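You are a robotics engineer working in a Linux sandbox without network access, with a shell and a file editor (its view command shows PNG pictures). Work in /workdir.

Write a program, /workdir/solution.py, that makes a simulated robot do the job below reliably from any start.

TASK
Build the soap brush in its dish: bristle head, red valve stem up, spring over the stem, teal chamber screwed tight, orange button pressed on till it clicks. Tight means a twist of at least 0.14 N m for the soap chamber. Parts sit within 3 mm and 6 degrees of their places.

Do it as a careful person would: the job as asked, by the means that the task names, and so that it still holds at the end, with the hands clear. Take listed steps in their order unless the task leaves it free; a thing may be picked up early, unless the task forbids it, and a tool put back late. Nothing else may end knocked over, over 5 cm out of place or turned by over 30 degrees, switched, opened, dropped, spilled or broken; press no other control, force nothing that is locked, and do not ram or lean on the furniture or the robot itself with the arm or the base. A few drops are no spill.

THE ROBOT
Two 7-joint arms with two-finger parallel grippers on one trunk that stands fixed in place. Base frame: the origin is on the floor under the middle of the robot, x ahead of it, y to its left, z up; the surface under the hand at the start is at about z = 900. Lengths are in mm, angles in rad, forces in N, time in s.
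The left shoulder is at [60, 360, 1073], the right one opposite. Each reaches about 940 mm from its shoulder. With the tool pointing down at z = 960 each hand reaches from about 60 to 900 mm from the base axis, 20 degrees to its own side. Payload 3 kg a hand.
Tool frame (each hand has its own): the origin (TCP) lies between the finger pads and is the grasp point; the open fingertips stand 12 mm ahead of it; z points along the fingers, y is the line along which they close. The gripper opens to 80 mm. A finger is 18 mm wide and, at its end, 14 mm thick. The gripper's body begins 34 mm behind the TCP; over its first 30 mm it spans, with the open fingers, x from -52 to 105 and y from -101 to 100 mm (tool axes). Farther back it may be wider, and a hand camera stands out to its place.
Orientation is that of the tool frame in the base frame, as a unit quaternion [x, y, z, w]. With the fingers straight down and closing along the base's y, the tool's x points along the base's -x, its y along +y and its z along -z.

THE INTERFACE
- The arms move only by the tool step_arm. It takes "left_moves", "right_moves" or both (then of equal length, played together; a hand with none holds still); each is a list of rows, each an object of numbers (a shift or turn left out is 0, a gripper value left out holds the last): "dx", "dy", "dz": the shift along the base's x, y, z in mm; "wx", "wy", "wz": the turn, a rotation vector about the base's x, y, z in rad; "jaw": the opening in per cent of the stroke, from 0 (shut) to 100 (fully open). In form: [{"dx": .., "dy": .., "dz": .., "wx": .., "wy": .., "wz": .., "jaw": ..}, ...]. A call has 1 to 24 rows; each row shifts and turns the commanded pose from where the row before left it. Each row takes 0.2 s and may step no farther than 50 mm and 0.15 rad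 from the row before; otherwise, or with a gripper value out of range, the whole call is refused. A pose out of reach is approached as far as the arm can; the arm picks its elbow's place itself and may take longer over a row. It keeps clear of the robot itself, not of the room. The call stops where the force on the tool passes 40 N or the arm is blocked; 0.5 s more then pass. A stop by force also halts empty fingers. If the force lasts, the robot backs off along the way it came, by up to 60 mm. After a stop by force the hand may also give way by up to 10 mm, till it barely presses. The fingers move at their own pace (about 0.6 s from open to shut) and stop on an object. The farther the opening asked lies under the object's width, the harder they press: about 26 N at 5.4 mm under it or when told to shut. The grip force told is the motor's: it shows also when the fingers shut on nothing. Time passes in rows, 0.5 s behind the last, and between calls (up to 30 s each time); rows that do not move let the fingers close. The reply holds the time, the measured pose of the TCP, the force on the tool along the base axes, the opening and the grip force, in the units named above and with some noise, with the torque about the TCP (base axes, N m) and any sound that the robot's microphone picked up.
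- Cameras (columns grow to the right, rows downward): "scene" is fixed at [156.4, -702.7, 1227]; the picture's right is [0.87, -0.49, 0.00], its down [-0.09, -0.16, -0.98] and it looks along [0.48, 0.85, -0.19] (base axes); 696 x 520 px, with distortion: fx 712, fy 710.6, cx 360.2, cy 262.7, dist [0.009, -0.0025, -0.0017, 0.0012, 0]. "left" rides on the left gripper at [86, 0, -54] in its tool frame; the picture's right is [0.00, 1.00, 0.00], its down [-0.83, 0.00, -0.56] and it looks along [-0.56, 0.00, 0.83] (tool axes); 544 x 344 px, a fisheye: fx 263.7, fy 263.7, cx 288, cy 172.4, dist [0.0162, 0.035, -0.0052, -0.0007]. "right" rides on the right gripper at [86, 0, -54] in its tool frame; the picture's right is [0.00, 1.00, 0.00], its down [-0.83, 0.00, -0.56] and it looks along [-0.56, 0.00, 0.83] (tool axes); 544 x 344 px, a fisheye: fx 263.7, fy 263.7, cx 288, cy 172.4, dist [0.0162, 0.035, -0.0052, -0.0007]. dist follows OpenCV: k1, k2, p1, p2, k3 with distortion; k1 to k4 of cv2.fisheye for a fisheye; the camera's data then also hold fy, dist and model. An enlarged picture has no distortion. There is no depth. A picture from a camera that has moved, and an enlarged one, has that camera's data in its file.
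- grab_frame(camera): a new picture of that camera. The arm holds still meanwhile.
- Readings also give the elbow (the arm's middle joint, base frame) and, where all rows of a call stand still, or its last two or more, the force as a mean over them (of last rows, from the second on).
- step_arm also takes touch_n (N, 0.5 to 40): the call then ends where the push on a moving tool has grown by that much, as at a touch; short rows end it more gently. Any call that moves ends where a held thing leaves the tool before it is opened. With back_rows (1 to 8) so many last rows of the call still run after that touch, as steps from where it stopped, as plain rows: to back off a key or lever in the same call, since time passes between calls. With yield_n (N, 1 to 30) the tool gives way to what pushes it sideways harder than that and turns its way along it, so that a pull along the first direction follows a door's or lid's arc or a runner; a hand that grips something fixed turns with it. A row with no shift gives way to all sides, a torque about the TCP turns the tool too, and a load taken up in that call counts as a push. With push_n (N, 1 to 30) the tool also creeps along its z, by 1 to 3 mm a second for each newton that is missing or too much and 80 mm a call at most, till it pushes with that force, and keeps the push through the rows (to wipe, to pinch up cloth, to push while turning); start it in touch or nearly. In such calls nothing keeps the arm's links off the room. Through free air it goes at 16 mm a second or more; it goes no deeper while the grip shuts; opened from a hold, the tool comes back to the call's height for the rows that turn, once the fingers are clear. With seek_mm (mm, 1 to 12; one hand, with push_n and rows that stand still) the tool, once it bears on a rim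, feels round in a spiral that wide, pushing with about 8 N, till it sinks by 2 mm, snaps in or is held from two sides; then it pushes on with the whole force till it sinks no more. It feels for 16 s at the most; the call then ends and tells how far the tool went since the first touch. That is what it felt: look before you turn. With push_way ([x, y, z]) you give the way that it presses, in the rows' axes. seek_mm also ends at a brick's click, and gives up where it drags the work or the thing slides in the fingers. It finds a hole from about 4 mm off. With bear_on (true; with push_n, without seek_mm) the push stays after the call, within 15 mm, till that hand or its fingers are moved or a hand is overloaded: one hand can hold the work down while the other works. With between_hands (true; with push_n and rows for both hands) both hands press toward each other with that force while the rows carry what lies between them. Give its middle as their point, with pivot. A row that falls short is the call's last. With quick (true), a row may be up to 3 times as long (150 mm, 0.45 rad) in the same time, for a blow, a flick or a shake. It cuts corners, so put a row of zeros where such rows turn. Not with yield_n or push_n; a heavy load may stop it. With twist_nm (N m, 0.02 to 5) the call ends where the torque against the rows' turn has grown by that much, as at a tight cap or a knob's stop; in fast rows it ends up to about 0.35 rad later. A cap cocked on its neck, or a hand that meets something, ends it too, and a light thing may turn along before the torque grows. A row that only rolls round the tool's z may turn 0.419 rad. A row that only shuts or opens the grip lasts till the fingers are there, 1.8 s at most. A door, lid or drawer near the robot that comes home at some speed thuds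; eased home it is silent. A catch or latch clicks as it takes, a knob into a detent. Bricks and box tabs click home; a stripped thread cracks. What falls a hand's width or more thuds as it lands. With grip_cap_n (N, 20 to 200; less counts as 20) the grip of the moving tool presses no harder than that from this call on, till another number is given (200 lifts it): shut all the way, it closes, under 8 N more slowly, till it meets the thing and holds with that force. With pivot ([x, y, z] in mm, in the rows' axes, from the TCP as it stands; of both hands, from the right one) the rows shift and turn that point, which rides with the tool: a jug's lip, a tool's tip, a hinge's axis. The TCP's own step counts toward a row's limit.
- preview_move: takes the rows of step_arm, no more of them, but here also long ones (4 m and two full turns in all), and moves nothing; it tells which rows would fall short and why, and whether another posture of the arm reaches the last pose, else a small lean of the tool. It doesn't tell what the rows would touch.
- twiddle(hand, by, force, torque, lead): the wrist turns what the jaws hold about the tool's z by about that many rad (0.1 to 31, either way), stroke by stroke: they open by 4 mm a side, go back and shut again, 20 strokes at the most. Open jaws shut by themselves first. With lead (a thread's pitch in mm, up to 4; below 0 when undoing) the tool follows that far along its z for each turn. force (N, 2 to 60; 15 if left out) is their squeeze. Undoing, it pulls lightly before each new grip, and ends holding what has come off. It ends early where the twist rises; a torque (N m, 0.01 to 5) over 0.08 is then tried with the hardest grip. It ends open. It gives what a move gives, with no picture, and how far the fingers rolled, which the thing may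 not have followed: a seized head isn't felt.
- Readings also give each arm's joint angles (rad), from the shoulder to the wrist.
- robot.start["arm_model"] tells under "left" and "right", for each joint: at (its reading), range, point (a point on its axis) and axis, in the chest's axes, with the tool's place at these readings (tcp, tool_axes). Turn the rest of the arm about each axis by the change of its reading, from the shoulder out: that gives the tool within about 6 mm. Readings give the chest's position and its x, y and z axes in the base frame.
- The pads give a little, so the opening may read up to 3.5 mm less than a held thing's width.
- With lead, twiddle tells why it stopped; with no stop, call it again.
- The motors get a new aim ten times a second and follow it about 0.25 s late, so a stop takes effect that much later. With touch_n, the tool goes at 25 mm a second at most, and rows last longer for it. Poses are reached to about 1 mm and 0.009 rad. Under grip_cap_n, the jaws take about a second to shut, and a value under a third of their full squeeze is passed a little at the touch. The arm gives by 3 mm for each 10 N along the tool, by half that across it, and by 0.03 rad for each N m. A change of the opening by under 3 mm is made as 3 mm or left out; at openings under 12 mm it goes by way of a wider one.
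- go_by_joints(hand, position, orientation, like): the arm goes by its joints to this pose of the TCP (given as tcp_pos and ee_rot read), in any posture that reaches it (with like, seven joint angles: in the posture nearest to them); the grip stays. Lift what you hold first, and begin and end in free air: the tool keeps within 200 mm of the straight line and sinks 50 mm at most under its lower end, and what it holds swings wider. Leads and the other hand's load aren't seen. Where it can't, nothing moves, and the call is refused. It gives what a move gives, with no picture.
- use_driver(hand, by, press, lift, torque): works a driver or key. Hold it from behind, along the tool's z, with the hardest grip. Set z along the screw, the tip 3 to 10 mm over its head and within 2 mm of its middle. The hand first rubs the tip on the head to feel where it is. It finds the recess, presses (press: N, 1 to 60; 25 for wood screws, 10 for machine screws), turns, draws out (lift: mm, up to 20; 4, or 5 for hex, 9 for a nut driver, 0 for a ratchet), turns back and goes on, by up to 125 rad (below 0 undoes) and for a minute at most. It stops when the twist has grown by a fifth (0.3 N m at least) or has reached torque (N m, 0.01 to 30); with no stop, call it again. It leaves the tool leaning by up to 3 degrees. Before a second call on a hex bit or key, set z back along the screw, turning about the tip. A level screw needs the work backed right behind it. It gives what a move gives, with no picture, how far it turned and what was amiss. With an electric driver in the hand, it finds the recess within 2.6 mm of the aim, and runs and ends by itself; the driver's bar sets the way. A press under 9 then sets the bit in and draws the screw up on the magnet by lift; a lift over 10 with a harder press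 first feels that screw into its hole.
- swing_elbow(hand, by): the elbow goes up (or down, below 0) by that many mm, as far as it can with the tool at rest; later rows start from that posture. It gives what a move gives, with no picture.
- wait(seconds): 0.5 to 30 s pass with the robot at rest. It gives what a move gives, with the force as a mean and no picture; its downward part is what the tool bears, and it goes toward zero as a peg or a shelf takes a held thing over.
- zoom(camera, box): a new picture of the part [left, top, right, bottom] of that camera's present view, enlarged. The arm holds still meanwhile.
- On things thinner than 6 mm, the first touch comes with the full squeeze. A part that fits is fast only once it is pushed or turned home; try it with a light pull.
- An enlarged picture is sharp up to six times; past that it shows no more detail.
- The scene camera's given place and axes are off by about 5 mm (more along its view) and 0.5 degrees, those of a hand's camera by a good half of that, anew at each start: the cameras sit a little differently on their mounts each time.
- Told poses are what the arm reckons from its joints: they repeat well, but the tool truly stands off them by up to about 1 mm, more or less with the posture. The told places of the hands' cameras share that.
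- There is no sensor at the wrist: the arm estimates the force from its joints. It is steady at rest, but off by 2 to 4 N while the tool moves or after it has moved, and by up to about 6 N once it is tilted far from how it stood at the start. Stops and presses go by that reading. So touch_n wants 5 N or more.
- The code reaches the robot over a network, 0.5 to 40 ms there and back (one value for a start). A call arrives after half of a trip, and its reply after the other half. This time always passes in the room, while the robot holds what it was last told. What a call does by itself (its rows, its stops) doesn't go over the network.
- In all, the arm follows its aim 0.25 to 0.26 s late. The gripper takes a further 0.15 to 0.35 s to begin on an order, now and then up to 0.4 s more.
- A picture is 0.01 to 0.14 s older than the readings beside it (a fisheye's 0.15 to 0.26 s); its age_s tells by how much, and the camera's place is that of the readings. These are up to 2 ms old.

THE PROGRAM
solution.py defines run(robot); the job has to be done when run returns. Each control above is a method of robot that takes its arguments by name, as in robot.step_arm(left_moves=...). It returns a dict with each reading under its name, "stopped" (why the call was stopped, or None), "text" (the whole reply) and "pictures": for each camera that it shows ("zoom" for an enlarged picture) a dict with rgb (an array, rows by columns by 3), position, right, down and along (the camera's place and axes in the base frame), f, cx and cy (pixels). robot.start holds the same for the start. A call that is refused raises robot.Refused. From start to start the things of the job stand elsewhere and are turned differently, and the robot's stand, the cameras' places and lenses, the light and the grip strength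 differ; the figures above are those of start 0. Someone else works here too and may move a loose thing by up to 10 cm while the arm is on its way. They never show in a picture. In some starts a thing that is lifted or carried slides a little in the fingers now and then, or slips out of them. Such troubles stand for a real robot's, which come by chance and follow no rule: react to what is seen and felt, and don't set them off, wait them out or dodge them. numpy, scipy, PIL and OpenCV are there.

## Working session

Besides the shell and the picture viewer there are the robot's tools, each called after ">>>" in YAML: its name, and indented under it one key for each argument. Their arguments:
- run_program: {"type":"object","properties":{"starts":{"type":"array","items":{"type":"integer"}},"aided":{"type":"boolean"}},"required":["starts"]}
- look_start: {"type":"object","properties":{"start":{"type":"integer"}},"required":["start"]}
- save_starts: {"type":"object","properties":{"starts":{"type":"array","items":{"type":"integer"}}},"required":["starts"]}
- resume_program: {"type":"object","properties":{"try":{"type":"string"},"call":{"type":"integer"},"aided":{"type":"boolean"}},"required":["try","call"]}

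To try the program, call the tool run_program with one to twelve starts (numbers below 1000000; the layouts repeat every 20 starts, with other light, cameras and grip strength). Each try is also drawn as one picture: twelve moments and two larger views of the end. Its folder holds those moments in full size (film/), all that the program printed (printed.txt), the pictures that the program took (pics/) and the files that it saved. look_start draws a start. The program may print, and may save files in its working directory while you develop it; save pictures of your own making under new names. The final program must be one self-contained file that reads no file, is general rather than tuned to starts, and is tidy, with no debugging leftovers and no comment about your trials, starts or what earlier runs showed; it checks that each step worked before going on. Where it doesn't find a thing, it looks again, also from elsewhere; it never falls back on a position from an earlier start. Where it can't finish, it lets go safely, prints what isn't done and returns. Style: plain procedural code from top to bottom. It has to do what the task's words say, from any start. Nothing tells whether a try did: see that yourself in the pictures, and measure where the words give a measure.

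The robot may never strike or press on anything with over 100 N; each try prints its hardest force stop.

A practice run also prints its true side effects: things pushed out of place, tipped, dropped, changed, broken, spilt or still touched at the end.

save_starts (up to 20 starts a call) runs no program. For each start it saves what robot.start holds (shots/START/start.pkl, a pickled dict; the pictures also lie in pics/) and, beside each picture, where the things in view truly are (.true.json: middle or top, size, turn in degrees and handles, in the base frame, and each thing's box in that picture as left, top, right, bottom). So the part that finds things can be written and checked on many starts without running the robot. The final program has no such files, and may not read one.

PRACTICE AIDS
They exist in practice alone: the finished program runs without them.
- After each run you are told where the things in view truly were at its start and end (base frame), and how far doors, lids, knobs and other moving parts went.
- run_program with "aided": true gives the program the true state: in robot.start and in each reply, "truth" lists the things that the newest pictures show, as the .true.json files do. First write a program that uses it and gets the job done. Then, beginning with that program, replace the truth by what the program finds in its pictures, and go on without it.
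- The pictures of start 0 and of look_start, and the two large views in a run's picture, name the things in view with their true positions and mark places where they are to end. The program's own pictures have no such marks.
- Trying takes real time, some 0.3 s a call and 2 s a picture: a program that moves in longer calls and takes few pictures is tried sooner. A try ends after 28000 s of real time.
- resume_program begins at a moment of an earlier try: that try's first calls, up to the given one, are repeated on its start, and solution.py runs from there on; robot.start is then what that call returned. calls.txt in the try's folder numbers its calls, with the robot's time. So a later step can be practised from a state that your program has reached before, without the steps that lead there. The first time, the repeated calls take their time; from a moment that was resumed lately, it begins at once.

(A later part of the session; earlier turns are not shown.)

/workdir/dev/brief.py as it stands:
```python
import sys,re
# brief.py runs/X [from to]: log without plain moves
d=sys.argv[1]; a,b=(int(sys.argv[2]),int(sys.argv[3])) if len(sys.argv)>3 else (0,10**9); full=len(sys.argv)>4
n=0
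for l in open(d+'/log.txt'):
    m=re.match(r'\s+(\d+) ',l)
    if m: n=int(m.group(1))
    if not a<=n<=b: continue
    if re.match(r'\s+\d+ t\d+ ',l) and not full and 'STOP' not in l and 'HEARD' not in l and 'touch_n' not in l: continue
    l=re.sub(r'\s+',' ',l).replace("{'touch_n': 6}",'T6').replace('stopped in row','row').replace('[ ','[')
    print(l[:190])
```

```bash
cd /workdir && python3 dev/brief.py runs/032_start5 18 250| cut -c1-150 | grep -v "review\|free_hands\|dish q\|askew head\|askew valve\|askew spring\|q0.00\|>> search" | head -90
```

```text
 20 fit_resting head q0.84 [614.1 -83.8 900.0 t0.0] true [615 -84 900-946 t0] 0.1s 
 22 t45 r n12 T6 [614.8 -84.2 922.5] yaw12 lean29.8 o80.0 F[0.5 0.1 -2.1] Tz0.06 
Trouble: HARNESS head1 the head has to be laid down anew. 
 26 t56 r n17 T6 [615.8 -84.1 935.4] yaw41 lean17.1 o52.8 F[-1.6 0.2 0.4] Tz0.06 
 34 spot head q1.03 [636.6 -54.4 900.0 t0.0] true [636 -54 900-946 t0] 6.6s 
>> fetch head 
 36 fit_resting head q0.99 [636.5 -54.6 900.0 t0.0] true [636 -54 900-946 t0] 0.1s 
 38 t83 r n12 T6 [636.2 -55.1 923.2] yaw58 lean29.9 o80.0 F[2.7 0.8 -0.7] Tz-0.09 
Trouble: HARNESS head0 the head has to be laid down anew. 
 42 t95 r n17 T6 [614.8 -83.8 936. ] yaw42 lean16.7 o52.8 F[-1.6 0.2 0.9] Tz0.1 STOP row 17 (right 
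 50 spot head q0.93 [644.1 -62.6 900.0 t0.0] true [644 -62 900-946 t0] 6.1s 
>> pick head 
 53 fit_resting head q1.19 [643.3 -62.6 900.0 t0.0] true [644 -62 900-946 t0] 0.1s 
 55 t122 r n9 T6 [643.1 -62.9 933.9] yaw27 lean0.2 o74.0 F[-0.1 0.7 -0.5] Tz0.13 
>> put head 
 59 fit_held head q1.28 [401.3 31.4 965.9 t0.4] true [401 32 966-1012 t0] held [-0.5 -0.1 34.1] guess [-0.5 0. 33.9] 0.1s 
 62 t134 r n9 T6 [391.9 20.7 939. ] yaw49 lean0.4 o52.4 F[-0.1 -0.9 0.1] Tz-0.08 STOP row 9 (right 
>> pick valve 
 68 fit_resting valve q1.30 [540.1 4.0 900.0 t0.0] true [540 4 900-944 t0] 0.1s 
 70 t144 r n9 T6 [539.8 4.2 934.6] yaw37 lean0.3 o28.0 F[-0.4 -0.1 -0.1] Tz0.09 
>> put valve 
 74 fit_held valve q1.02 [392.3 20.7 973.1 t0.0] true [392 21 973-1017 t0] held [-0.2 -0.1 34.6] guess [-0.2 -0. 34.6] 0.0s 
 74 fit_near head q1.06 [392.3 21.2 905.0 t0.0] true [392 21 905-951 t0] 0.1s 
 76 t153 r n9 T6 [392.7 21.7 973.6] yaw49 lean0.0 o7.2 F[1.1 -1.1 0.4] Tz0.06 STOP row 9 (right 
>> pick spring 
 82 fit_resting spring q1.16 [488.6 83.6 900.0 t0.0] true [488 84 900-924 t0] 0.2s 
 84 t166 r n18 T6 [488.4 83.8 921.2] yaw1 lean0.2 o24.0 F[-0.9 0. 0.3] Tz0.01 
>> put spring 
 88 fit_held spring q0.95 [392.3 21.4 1004.8 t0.2] true [392 21 1005-1029 t0] held [-0.2 0. 21.2] guess [-0.2 0. 21.1] 0.1s 
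 88 fit_near valve q1.15 [392.9 22.1 939.0 t0.0] true [393 22 939-983 t0] 0.1s 
 90 t176 r n14 T6 [392.9 21.8 977.8] yaw49 lean0.3 o14.0 F[-0.6 -0.2 3.7] Tz0.06 
>> fetch chamber 
 96 fit_resting chamber q1.16 [501.5 -68.1 900.0 t0.0] true [501 -68 900-952 t0] 0.2s 
 98 t192 r n18 T6 [501.9 -68.5 925.3] yaw63 lean45.0 o79.6 F[2.1 0.3 -2.2] Tz-0.06 
Trouble: HARNESS chamber1 the chamber has to be laid down anew. 
 102 t209 r n24 T6 [539.2 4.4 932.4] yaw38 lean34.9 o51.2 F[-2. 0.6 0.5] Tz-0.03 
 115 spot chamber q1.02 [538.1 2.1 926.0 t90.0] true [538 2 899-953 t90] 3.4s 
>> fetch chamber 
 117 fit_resting chamber q0.87 [537.8 1.9 926.0 t90.0] true [538 2 899-953 t90] 0.2s 
 119 t235 r n18 T6 [537.7 1.7 928.6] yaw37 lean44.8 o80.0 F[2.2 0.3 -3.3] Tz-0.09 STOP row 18 (right 
Trouble: HARNESS chamber0 the hand met something beside the chamber. 
>> pick chamber 
 128 fit_resting chamber q0.93 [539.0 -1.8 926.0 t90.0] true [540 -1 895-956 t90] 0.3s 
 130 t250 r n18 T6 [536.8 -3.4 927.2] yaw37 lean22.1 o72.0 F[-2.5 0.9 -0.3] Tz-0.03 
>> put chamber 
 135 fit_held chamber q0.98 [296.8 40.1 1004.9 t0.3] true [297 41 1005-1057 t0] held [-26.4 0.1 12.4] guess [-26.4 0. 11.7] 0.1s 
 135 fit_near head q1.00 [392.1 21.2 905.0 t0.0] true [392 22 905-951 t0] 0.1s 
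 138 t269 r n17 T6 [390.7 21.9 974.4] yaw169 lean67.7 o50.4 F[-1.4 4.1 1.5] Tz-0.18 STOP row 17 (right 
 142 fit_askew chamber q1.02 [392.1 21.5 945.0 t0.0] true [392 22 945-997 t0] 0.1s 
>> screw 
 146 fit_resting chamber q1.15 [392.1 21.5 945.3 t0.0] true [392 22 945-997 t0] 0.2s 
 149 t288 r n10 T6 [391.5 20.4 974.2] yaw226 lean0.2 o71.6 F[0.3 -0.3 -0.2] Tz0.07 
 170 t344 r n24 {'push_n': 25, 'twist_nm': 0.22} [391.7 22. 966.1] yaw219 lean0.6 o51.2 F[0. 0.4 -0.3] Tz-0.02 STOP row 4 (right 
 172 t347 r n24 {'push_n': 25, 'twist_nm': 0.22} [392.5 22.9 966.1] yaw215 lean1.3 o51.2 F[0.2 -0.4 0.8] Tz-0.01 STOP row 3 (right 
 177 fit_resting chamber q1.10 [392.8 21.8 939.2 t0.0] true [393 22 939-991 t0] 0.3s 
>> centre 1.2 
 179 fit_resting chamber q1.07 [392.7 21.7 939.2 t0.0] true [393 22 939-991 t0] 0.1s 
>> fetch button 
 182 fit_resting button q1.26 [541.3 -134.4 900.0 t0.0] true [541 -134 900-923 t0] 0.0s 
 184 t367 r n21 T6 [542.9 -134.7 914.8] yaw-5 lean30.2 o56.4 F[-0.1 -1.7 -2. ] Tz-0.07 
Trouble: HARNESS button1 the button has to be laid down anew. 
 188 t383 r n24 T6 [643.1 -62.3 933.5] yaw27 lean17.0 o36.8 F[-0.7 1.9 -0.1] Tz0.09 
 189 t384 r n3 T6 [643.3 -62.4 921.2] yaw27 lean17.0 o36.8 F[-1.2 1.4 0. ] Tz0.04 
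 195 fit_askew chamber q1.21 [392.3 21.8 939.2 t0.0] true [393 22 939-991 t0] 0.1s 
 199 spot button q1.18 [656.4 -55.9 900.0 t0.0] true [656 -56 900-923 t0] 1.1s 
>> centre 1.2 
 202 fit_resting chamber q1.21 [392.6 21.8 939.2 t0.0] true [393 22 939-991 t0] 0.1s 
>> fetch button 
 205 fit_resting button q1.29 [655.7 -55.8 900.0 t0.0] true [656 -56 900-923 t0] 0.0s 
 207 t411 r n21 T6 [656.2 -53. 915.4] yaw72 lean30.0 o56.8 F[1. 0.6 -3.2] Tz-0.05 
Trouble: HARNESS button0 the button has to be laid down anew. 
 211 t426 r n24 T6 [643.8 -62.2 934.6] yaw27 lean16.8 o36.8 F[-2.4 1.2 -0.9] Tz0.07 
 212 t427 r n3 T6 [643.9 -62.6 922.9] yaw27 lean16.8 o36.8 F[-2.5 0.9 -0.2] Tz0.16 
 218 fit_askew chamber q1.21 [392.4 21.8 939.2 t0.0] true [393 22 939-991 t0] 0.1s 
 222 spot button q1.18 [656.9 -55.9 900.0 t0.0] true [656 -56 900-923 t0] 0.8s 
>> centre 1.2 
 225 fit_resting chamber q1.18 [392.4 21.9 939.2 t0.0] true [393 22 939-991 t0] 0.1s 
>> pick button 
 228 fit_resting button q1.27 [656.1 -56.3 900.0 t0.0] true [656 -56 900-923 t0] 0.0s 
 230 fit_resting button q1.25 [656.3 -56.2 900.0 t0.0] true [656 -56 900-923 t0] 0.1s 
 232 t457 r n20 T6 [656.2 -55.7 919.4] yaw42 lean0.3 o53.6 F[-0.7 1.2 -1. ] Tz0.08 
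>> put button 
 236 fit_held button q1.04 [393.8 20.5 1014.6 t1.3] true [393 22 1013-1037 t0] held [2.4 0.1 17.8] guess [0.3 0. 19.1] 0.8s 
 236 fit_near chamber q1.20 [392.8 21.9 939.2 t0.0] true [393 22 939-991 t0] 0.1s 
 238 t468 r n7 T6 [392.3 24.2 1005.4] yaw124 lean1.7 o38.4 F[-0.7 0.9 0.6] Tz0.06 STOP row 7 (right 
 241 fit_askew button q1.09 [391.9 23.5 986.0 t0.0] true [392 24 986-1010 t0] 0.1s 
>> press 
 242 fit_resting button q1.27 [392.1 23.3 986.5 t0.0] true [392 24 986-1010 t0] 0.1s 
 245 t479 r n16 {'touch_n': 12} [392.2 23.1 1020.9] yaw49 lean0.0 o0.0 F[0.6 0.6 -0.5] Tz-0.12 STOP row 16 (right HEARD snap 
>> centre 1.5 
```

```bash
cd /workdir && wc -l dev/main.py && sed -n 1,420p dev/main.py
```

```text
1154 dev/main.py
"""Builds the soap brush in its dish: head, valve, spring, chamber (screwed tight) and button.

Every part is round, so it is found and measured by fitting its known outline to the sharp edges in
enlarged pictures of the hands' cameras. Lengths are in mm; a pose is a 4 x 4 matrix whose origin is
the middle of the part's foot and whose z is the part's axis.
"""
import cv2
import numpy as np
from scipy.spatial import cKDTree
from scipy.spatial.transform import Rotation as Rot

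TABLE = 900.0
UP = np.array([0.0, 0.0, 1.0])
SIDE = {'left': 1, 'right': -1}
MOUNT_AXES = np.array([[0, 1, 0], [-0.829, 0, -0.5592], [-0.5592, 0, 0.829]])
MOUNT_PLACE = np.array([86.0, 0.0, -54.0])

# Profiles as (radius, height over the foot, kind of edge), from the foot outward and up.
HIDDEN, SHARP, SMOOTH = 0, 1, 2
SHAPES = {
    'dish': [(0, 0, 0), (34, 0, 0), (43.1, 16, 1), (39, 16, 1), (30.5, 5, 1), (0, 5, 0)],
    'head': [(0, 0, 0), (27.9, 0, 0), (25, 21, 0), (27.05, 21, 1), (27.05, 33, 1), (26.2, 34.3, 1),
             (17.75, 34.3, 0), (17.75, 44.55, 1), (16.55, 46, 1), (10.85, 46, 1), (9.4, 44.4, 1), (9.4, 34, 0),
             (0, 34, 0)],
    'valve': [(0, 0, 0), (8, 0, 0), (8.85, 0.85, 1), (8.85, 18, 1), (4, 18, 1), (4.05, 41.9, 2), (2.5, 44, 1),
              (0, 44, 0)],
    'spring': [(5.6, 0, 0), (7.2, 0, 0), (7.2, 24, 0), (5.6, 24, 0)],
    'chamber': [(19, 0, 0), (25.95, 0.2, 1), (26.05, 39.9, 1), (23.55, 46.9, 2), (20.05, 52, 1), (15.1, 52, 1),
                (14, 50.4, 1), (14, 40, 0), (19, 30, 0)],
    'button': [(0, 0, 0), (13, 0, 1), (13, 5.9, 0), (20.05, 5.9, 1), (20.05, 15.9, 2), (16.1, 20.9, 2), (9, 23, 2),
               (0, 23.5, 2)],
}
COILS, WIRE_RADIUS = 6, 0.8
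RADIUS = {name: max(r for r, _, _ in shape) for name, shape in SHAPES.items()}
HEIGHT = {name: max(z for _, z, _ in shape) for name, shape in SHAPES.items()}
TINT_HEIGHT = dict(dish=5, head=30, valve=12, spring=12, chamber=20, button=12)

# The share of each part's outline that usually lies on sharp edges. The quality of a fit is measured against
# that; FAIR is enough for it to count, SURE puts it beyond doubt.
USUAL_FIT = dict(dish=0.6, head=0.48, valve=0.56, spring=0.44, chamber=0.56, button=0.72)
FAIR, SURE = 0.48, 0.8

# For each part: what it goes on, its foot's height over the counter there, and how it is gripped.
BASE = dict(head='dish', valve='head', spring='valve', chamber='head', button='chamber')
SEAT = dict(head=5, valve=39, spring=57, chamber=45, button=86)
GRIP_HEIGHT = dict(head=34, valve=35, spring=21, chamber=29, button=19)
GRIP_WIDTH = dict(head=54, valve=8, spring=15, chamber=52, button=40)
OPENING = dict(head=74, valve=28, spring=24, chamber=72, button=54)
THREAD_TURNS, THREAD_PITCH = 2, 3.0

now = {}        # the robot and its latest readings
aim = {}        # each hand's commanded pose
offsets = {}    # how far each hand's camera sits from its told place, in tool axes
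places = {}     # each part's pose
views = {}      # the picture in which it was last seen
vacated = []    # places on the counter from which an upright part was taken
missing = {}    # for each part that has to be searched for, where to begin
misses = []     # where a part was expected and not seen, as (name, place)
barred = []     # turns of the hand that did not work out, as (name of the part worked at, yaw)
load = {}       # the part that is being carried: its name, hand, pose in the tool, and where to set it down
built = []      # the parts that sit in the dish
done = set()    # 'tight' once the chamber is, 'clicked' once the button has


class Trouble(Exception):
    """A step did not work out and has to be tried anew."""


# ---------------------------------------------------------------- geometry

def pose_at(place, turn=None):
    pose = np.eye(4)
    pose[:3, 3] = place
    if turn is not None:
        pose[:3, :3] = turn.as_matrix()
    return pose


def turn_of(pose):
    return Rot.from_matrix(pose[:3, :3])


def into(pose, points):
    return (points - pose[:3, 3]) @ pose[:3, :3]


def out_of(pose, points):
    return points @ pose[:3, :3].T + pose[:3, 3]


def nudged(pose, change, height):
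    """The pose shifted, and turned about the point at that height on its axis, in the base's axes."""
    middle = out_of(pose, height * UP)
    return pose_at(middle + change[:3], Rot.from_rotvec(change[3:])) @ pose_at(-middle) @ pose


def raised(pose, height):
    return pose_at((height - pose[2, 3]) * UP) @ pose


def apart(a, b):
    return np.hypot(*(a[:2, 3] - b[:2, 3]))


def tilt_of(pose):
    return np.degrees(np.arccos(np.clip(pose[2, 2], -1, 1)))


def lying(pose):
    return 45 < tilt_of(pose) < 135


def wrapped(angle):
    return (angle + np.pi) % (2 * np.pi) - np.pi


def grid(*spans):
    """All points of a regular grid; each of its axes is given as (half span, step)."""
    axes = [np.linspace(-half, half, 2 * int(half / step) + 1) for half, step in spans]
    return np.stack(np.meshgrid(*axes), -1).reshape(-1, len(spans))


def solid_table(shape):
    table = np.zeros((560, 460), np.uint8)
    corners = np.array([(r, z) for r, z, _ in shape]) * 10 + [0, 10]
    cv2.fillPoly(table, [corners.round().astype(np.int32)], 1)
    return cv2.erode(table, np.ones((3, 3), np.uint8)).astype(bool)


SOLIDS = {name: solid_table(shape) for name, shape in SHAPES.items()}
MOUNT = pose_at(MOUNT_PLACE, Rot.from_matrix(MOUNT_AXES.T))


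def inside(name, pose, points):
    p = into(pose, points)
    r = np.minimum(np.hypot(p[..., 0], p[..., 1]) * 10, 459).astype(int)
    return SOLIDS[name][np.clip(p[..., 2] * 10 + 10, 0, 559).astype(int), r]


def skin(name, pose):
    """Points all over a part."""
    a = np.linspace(0, 2 * np.pi, 16, endpoint=False)
    return out_of(pose, np.vstack([np.c_[r * np.cos(a), r * np.sin(a), z + 0 * a] for r, z, _ in SHAPES[name]]))


def bottom_of(name, pose):
    return skin(name, pose)[:, 2].min()


def grounded(name, pose):
    return pose_at((TABLE - bottom_of(name, pose)) * UP) @ pose


def top_of(names):
    return max(skin(name, places[name])[:, 2].max() for name in names)


def fingertips(opening):
    tips = grid((9, 4.5), (7, 3.5), (0, 1)) + [0, opening / 2 + 7, 12]
    return np.vstack([tips, tips * [1, -1, 1]])


def underside():
    """Points on the side of the gripper's body and of its camera that faces the work."""
    row = grid((0, 1), (20, 10), (0, 1))
    return np.vstack([grid((20, 20), (100, 20), (0, 1)) + [0, 0, -34], row + [-53, 0, -42], row + [105, 0, -44]])


def hand_boxes(opening):
    """The corners of boxes round one finger, its link, the gripper's body, its fittings and the wrist."""
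    jaw = opening / 2
    return np.array([[(-9, jaw + 0.8, -12), (9, jaw + 15, 12)], [(-11, jaw + 4, -34), (11, jaw + 28, -8)],
                     [(-20, -1, -55), (20, 101, -34)], [(-30, -1, -110), (30, 101, -55)],
                     [(-53, -1, -95), (112, 26, -43)], [(-60, -1, -270), (60, 60, -110)]])


def hand_gap(tool, opening, points):
    """How near the hand comes to any of these points."""
    p = into(tool, points)
    p[:, 1] = abs(p[:, 1])
    return min(np.maximum(low - p, p - high).max(1).min() for low, high in hand_boxes(opening))


# ---------------------------------------------------------------- seeing

def read_picture(raw, hand):
    """A picture with its sharp edges and with the poses of its camera and tool."""
    image = np.sqrt(raw['rgb'].astype(np.float32) + 6)
    slopes = []
    for width in (0.9, 2.5):
        soft = cv2.GaussianBlur(image, (0, 0), width)
        slopes.append((cv2.Sobel(soft, cv2.CV_32F, 1, 0) + 1j * cv2.Sobel(soft, cv2.CV_32F, 0, 1)) / 8)
    fine, coarse = (np.linalg.norm(s, axis=2).astype(np.float32) for s in slopes)
    angle = np.angle((slopes[0] ** 2).sum(2)).astype(np.float32)
    v, u = np.indices(fine.shape, np.float32)
    du, dv = np.cos(angle / 2), np.sin(angle / 2)
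    ahead, behind = (cv2.remap(fine, u + k * du, v + k * dv, cv2.INTER_LINEAR) for k in (1, -1))
    sharp = np.maximum(fine - 1.25 * coarse, 0)
    grain = 3 * np.percentile(fine, 20) + 0.02
    weight = ((fine >= ahead) & (fine > behind)) * sharp ** 2 / (sharp ** 2 + grain ** 2)
    weight[:3] = weight[-3:] = weight[:, :3] = weight[:, -3:] = 0
    strong = weight > 0.3
    shift = (ahead - behind)[strong] / (2 * (2 * fine - ahead - behind)[strong])
    edges = np.c_[u[strong] + shift * du[strong], v[strong] + shift * dv[strong],
                  3 * np.cos(angle[strong]), 3 * np.sin(angle[strong])]
    turn = Rot.from_matrix(np.array([raw['right'], raw['down'], raw['along']]).T)
    camera = pose_at(now[hand + '_tcp_pos'] + turn.apply(MOUNT_AXES @ (MOUNT_PLACE + offsets.get(hand, 0))), turn)
    return dict(rgb=raw['rgb'], f=float(raw['f']), centre=(float(raw['cx']), float(raw['cy'])), camera=camera,
                tool=tool_pose(hand), opening=now[hand + '_opening'], holding=load.get('name'),
                slack=0 if hand in offsets else 11,
                field=np.dstack([weight * np.cos(angle), weight * np.sin(angle)]).astype(np.float32),
                edges=edges, weights=weight[strong], tree=cKDTree(edges), cache={})


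def project(pic, points):
    p = into(pic['camera'], points)
    return pic['centre'] + pic['f'] * p[..., :2] / np.maximum(p[..., 2:], 1)


def in_view(pic, points):
    pixels = project(pic, points)
    return ((pixels > 3) & (pixels < np.array(pic['rgb'].shape[1::-1]) - 4)).all(-1)


def values_at(pic, image, points):
    shown = in_view(pic, points)
    u, v = (project(pic, points) * shown[:, None]).astype(int).T
    return image[v, u] * shown


def behind_hand(pic, points):
    rays = into(pic['tool'], points) - MOUNT_PLACE
    rays[:, 1] = abs(rays[:, 1])
    crossings = (hand_boxes(pic['opening'])[:4, ..., None] - MOUNT_PLACE[:, None]) / (rays.T + 1e-9)
    enter, leave = crossings.min(1).max(1), crossings.max(1).min(1)
    return ((0 < enter) & (enter < np.minimum(leave, 1))).any(0)


def tint(pic, name):
    """Where the picture has the part's colour (for the spring: its dense, glinting edges), from 0 to 1."""
    r, g, b = np.moveaxis(cv2.blur(pic['rgb'], (3, 3)).astype(np.float32) + 5, 2, 0)
    if name == 'spring':
        contrast = cv2.morphologyEx(np.sqrt(g), cv2.MORPH_GRADIENT, np.ones((15, 15), np.uint8))
        mask = (cv2.blur(np.linalg.norm(pic['field'], axis=2), (15, 15)) > 0.09) & (contrast > 2.5)
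    elif name == 'valve':
        mask = (r > 1.35 * g) & (r > 1.3 * b) & (g < 1.5 * b)
    elif name == 'button':
        mask = (r > 1.1 * g) & (g > 1.25 * b)
    elif name == 'chamber':
        mask = (g > 1.4 * r) & (b > 1.4 * r)
    else:
        mask = (g > 50) & (r > 0.65 * g) & (r < 1.2 * g) & (b > 0.7 * g)
    return cv2.blur(mask.astype(np.float32), (7, 7))


def wire_outline(eye, spacing):
    """Both edges of the spring's wire: on its near side, and all round the closed end that faces the eye."""
    radius, ends = RADIUS['spring'] - WIRE_RADIUS, [WIRE_RADIUS, HEIGHT['spring'] - WIRE_RADIUS]
    turn = np.arange(-1, COILS + 1, spacing / (2 * np.pi * radius))
    angle = 2 * np.pi * turn
    wire = np.c_[radius * np.cos(angle), radius * np.sin(angle), np.interp(turn, [0, COILS], ends)]
    ways, rays = np.gradient(wire, axis=0) / spacing, eye - wire
    across = np.cross(ways, rays)
    across *= WIRE_RADIUS / np.linalg.norm(across, axis=1, keepdims=True)
    seen = ((wire * rays)[:, :2].sum(1) > 0) | ((turn > COILS) if rays[-1, 2] > 0 else (turn < 0) & (eye[2] < 0))
    return np.vstack([(wire + across)[seen], (wire - across)[seen]]), np.vstack([ways[seen]] * 2)


def outline(name, eye, spacing):
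    """Points and directions of the edges that a part shows to an eye, all in the part's own frame."""
    if name == 'spring':
        return wire_outline(eye, spacing)
    shape = np.array(SHAPES[name], float)
    away, side = np.hypot(*eye[:2]) + 1e-6, np.arctan2(eye[1], eye[0])
    normals = np.diff(shape[:, 1::-1], axis=0) * [1, -1]
    lines = []
    for k, (r, z, kind) in enumerate(shape):
        if kind == HIDDEN or r == 0:
            continue
        a = side + np.linspace(0, 2 * np.pi, int(2 * np.pi * r / spacing) + 4, endpoint=False)
        if kind == SMOOTH:
            facing = normals[k - 1:k + 1] @ [away * np.cos(a - side) - r, np.full_like(a, eye[2] - z)]
            a = a[facing[0] * facing[1] < 0]
        lines.append(np.c_[r * np.cos(a), r * np.sin(a), z + 0 * a, -np.sin(a), np.cos(a), 0 * a])
        if shape[k + 1, 2] == HIDDEN or normals[k, 0] <= 0:
            continue
        graze = (r - normals[k, 1] * (eye[2] - z) / normals[k, 0]) / away
        if abs(graze) < 1:
            for a in side + np.arccos(graze) * np.array([1, -1]):
                start, end = np.c_[shape[k:k + 2, :1] * [np.cos(a), np.sin(a)], shape[k:k + 2, 1]]
                length = np.linalg.norm(end - start)
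                count = int(length / spacing + 0.5)
                t = (np.arange(count)[:, None] + 0.5) / max(count, 1)
                lines.append(np.c_[start + t * (end - start), 0 * t + (end - start) / length])
    lines = np.vstack(lines)
    return lines[:, :3], lines[:, 3:]


def seen_outline(pic, name, pose, spacing):
    """The points of a part's outline that nothing hides, and the outline's normals in the picture."""
    eye = pic['camera'][:3, 3]
    points, ways = outline(name, into(pose, eye), spacing)
    points, ways = out_of(pose, points), ways @ pose[:3, :3].T
    rays = (eye - points) / np.linalg.norm(eye - points, axis=1, keepdims=True)
    steps = np.r_[np.arange(0.7, 6, 0.6), np.arange(6, 60, 2.0), np.arange(60, 150, 4.0)]
    seen = in_view(pic, points) & ~behind_hand(pic, points)
    for other, other_pose in {**places, name: pose}.items():
        if np.linalg.norm(other_pose[:3, 3] - pose[:3, 3]) < 170 and not name == other == 'spring':
            seen &= ~inside(other, other_pose, points + steps[:, None, None] * rays).any(0)
    if name == pic['holding'] == 'button':
        # The button is soft, and as narrow as the grip makes it.
        across = pic['tool'][:3, 1]
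        points -= np.outer((points - pose[:3, 3]) @ across, across) * (1 - (pic['opening'] + 0.5) / GRIP_WIDTH[name])
    along = project(pic, points + 0.01 * ways) - project(pic, points)
    normals = along[:, ::-1] * [1, -1] / (np.linalg.norm(along, axis=1, keepdims=True) + 1e-12)
    return points[seen], normals[seen]


def coloured(pic, name, pose):
    """Whether the part's colour shows along its outline."""
    points, _ = seen_outline(pic, name, pose, 1.0)
    return values_at(pic, tint(pic, name), points).sum() > 0.3 * len(points)


def doubled(normals):
    """Directions with their angles doubled, so that opposite ones are alike."""
    return np.c_[normals[:, 0] ** 2 - normals[:, 1] ** 2, 2 * normals[:, 0] * normals[:, 1]]


def best_of(fits):
    return max(fits, key=lambda fit: fit[1])


def spins(name, pose):
    """The pose turned about its own axis, which matters for the spring alone."""
    return [pose @ pose_at(0, Rot.from_euler('z', angle)) for angle in np.arange(6 if name == 'spring' else 1) * 1.05]


def slide(pic, name, poses, shifts, blur):
    """The pose and shift that together lay the outline best on edges of like direction, and the score."""
    if blur not in pic['cache']:
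        field = cv2.GaussianBlur(pic['field'], (0, 0), blur) * blur * 2.5
        pic['cache'][blur] = field / np.maximum(np.linalg.norm(field, axis=2, keepdims=True), 1)
    fits, moves = [(poses[0], 0.0)], (shifts @ pic['camera'][:3, :3]).T.astype(np.float32)
    for pose in poses:
        points, normals = seen_outline(pic, name, pose, min(blur, RADIUS[name] / 4))
        if len(points) > 15:
            x, y, z = into(pic['camera'], points).T.astype(np.float32)[:, None] + moves[..., None]
            u, v = x * pic['f'] / z + pic['centre'][0], y * pic['f'] / z + pic['centre'][1]
            found = cv2.remap(pic['cache'][blur], u, v, cv2.INTER_LINEAR)
            scores = found.reshape(len(shifts), -1) @ doubled(normals).ravel().astype(np.float32)
            fits.append((pose_at(shifts[scores.argmax()]) @ pose, scores.max() / np.sqrt(len(points))))
    return best_of(fits)


def refine(pic, name, pose, shifts, turns=()):
    """Fits a pose to the edges by blending in these shifts and turns, each of a likely size; gives its quality too."""
    turns = [*turns, 0.3 * pose[:3, 2] * (name == 'spring')]
    changes = np.array([[*shift, 0, 0, 0] for shift in shifts] + [[0, 0, 0, *turn] for turn in turns])
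    amounts, middle = np.zeros(len(changes)), HEIGHT[name] / 2
    for reach in (2.5, 2.0, 1.5, 1.2, 1.2):
        trial = nudged(pose, amounts @ changes, middle)
        points, normals = seen_outline(pic, name, trial, 1.0)
        if len(points) < 3.5 * RADIUS[name]:
            return pose, 0.0
        own, pixels = into(trial, points), project(pic, points)
        distance, nearest = pic['tree'].query(np.c_[pixels, 3 * doubled(normals)])
        trust = pic['weights'][nearest] * np.exp(-0.5 * (distance / reach) ** 2)
        errors = ((pic['edges'][nearest, :2] - pixels) * normals).sum(1)
        moved = [out_of(nudged(pose, amounts @ changes + change / 1000, middle), own) for change in changes]
        slopes = 1000 * ((project(pic, np.array(moved)) - pixels) * normals).sum(2)
        amounts += np.linalg.solve(slopes * trust @ slopes.T + np.eye(len(amounts)), slopes * trust @ errors - amounts)
    return nudged(pose, amounts @ changes, middle), trust.mean() / USUAL_FIT[name]


def fit_near(pic, name, guess, span, rise=0.0):
    """Fits a part within span of the guess and within rise of its height; one that lies may have turned too."""
    ray = out_of(guess, HEIGHT[name] / 2 * UP) - pic['camera'][:3, 3]
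    ray /= np.linalg.norm(ray)
    down = np.cross(ray, pic['camera'][:3, 0])
    down /= np.linalg.norm(down)
    axes = np.array([np.cross(down, ray), down, ray]) if rise else np.eye(3)
    pose = guess
    for blur, across, along, turn in ((3.0, (span, 0.75), (1.3 * rise, 2), (0.27, 0.09)),
                                      (1.2, (1.2, 0.24), (min(rise, 2), 0.5), (0.05, 0.025))):
        starts = [nudged(spun, np.r_[0, 0, 0, angle * UP], HEIGHT[name] / 2)
                  for spun in spins(name, pose) for angle in (grid(turn)[:, 0] if lying(guess) else [0])]
        pose, _ = slide(pic, name, starts, grid(across, across, along) @ axes, blur)
    return refine(pic, name, pose, np.diag([2, 2, rise]), [0.1 * UP * lying(guess)])


def fit_resting(pic, name, guess, span, rise=0.0):
    """Fits a part at about the height of the guess or, failing that, at another one above the counter."""
    fits = [fit_near(pic, name, guess, span, rise + pic['slack'])]
    if 0.15 < fits[0][1] < SURE:
        pose, quality = fit_near(pic, name, fits[0][0], 5, rise=16)
        if -4 - pic['slack'] < bottom_of(name, pose) - TABLE < max(bottom_of(name, guess) - TABLE, 10) + 16:
            fits.append((pose, quality - 0.12))
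    return best_of(fits)


def fit_askew(pic, name, guess):
    """Fits a part near its seat, where it may also sit too high or tilted."""
    fits = [fit_resting(pic, name, guess, 9)]
    for tilt in grid((0.42, 0.14), (0.42, 0.14)) if fits[0][1] < SURE else []:
        if np.linalg.norm(tilt) < 0.45:
            pose, _ = fit_near(pic, name, nudged(guess, np.r_[0, 0, 4, tilt, 0], HEIGHT[name] / 2), 9, rise=7)
            pose, quality = refine(pic, name, pose, 2 * np.eye(3), 0.05 * np.eye(3)[:2])
            fits.append((pose, quality - 0.12))
    pose, quality = best_of(fits)
    return pose, quality * coloured(pic, name, pose)


def fit_held(pic, name, guess):
    """Fits the part in the fingers, which may have slid or turned since it was last seen."""
    x, y, z = pic['tool'][:3, :3].T
    sinking = guess[:3, 2] if abs(guess[:3, 2] @ z) > 0.7 else z
    pose, _ = slide(pic, name, spins(name, guess), grid((0.7, 0.35), (1.4, 0.35)) @ [y, sinking], 2.0)
    pose, quality = refine(pic, name, pose, [0.5 * y, 0.5 * sinking])
    if quality > 0.65 and np.linalg.norm((pose - guess)[:3, 3]) < 1.3:
```

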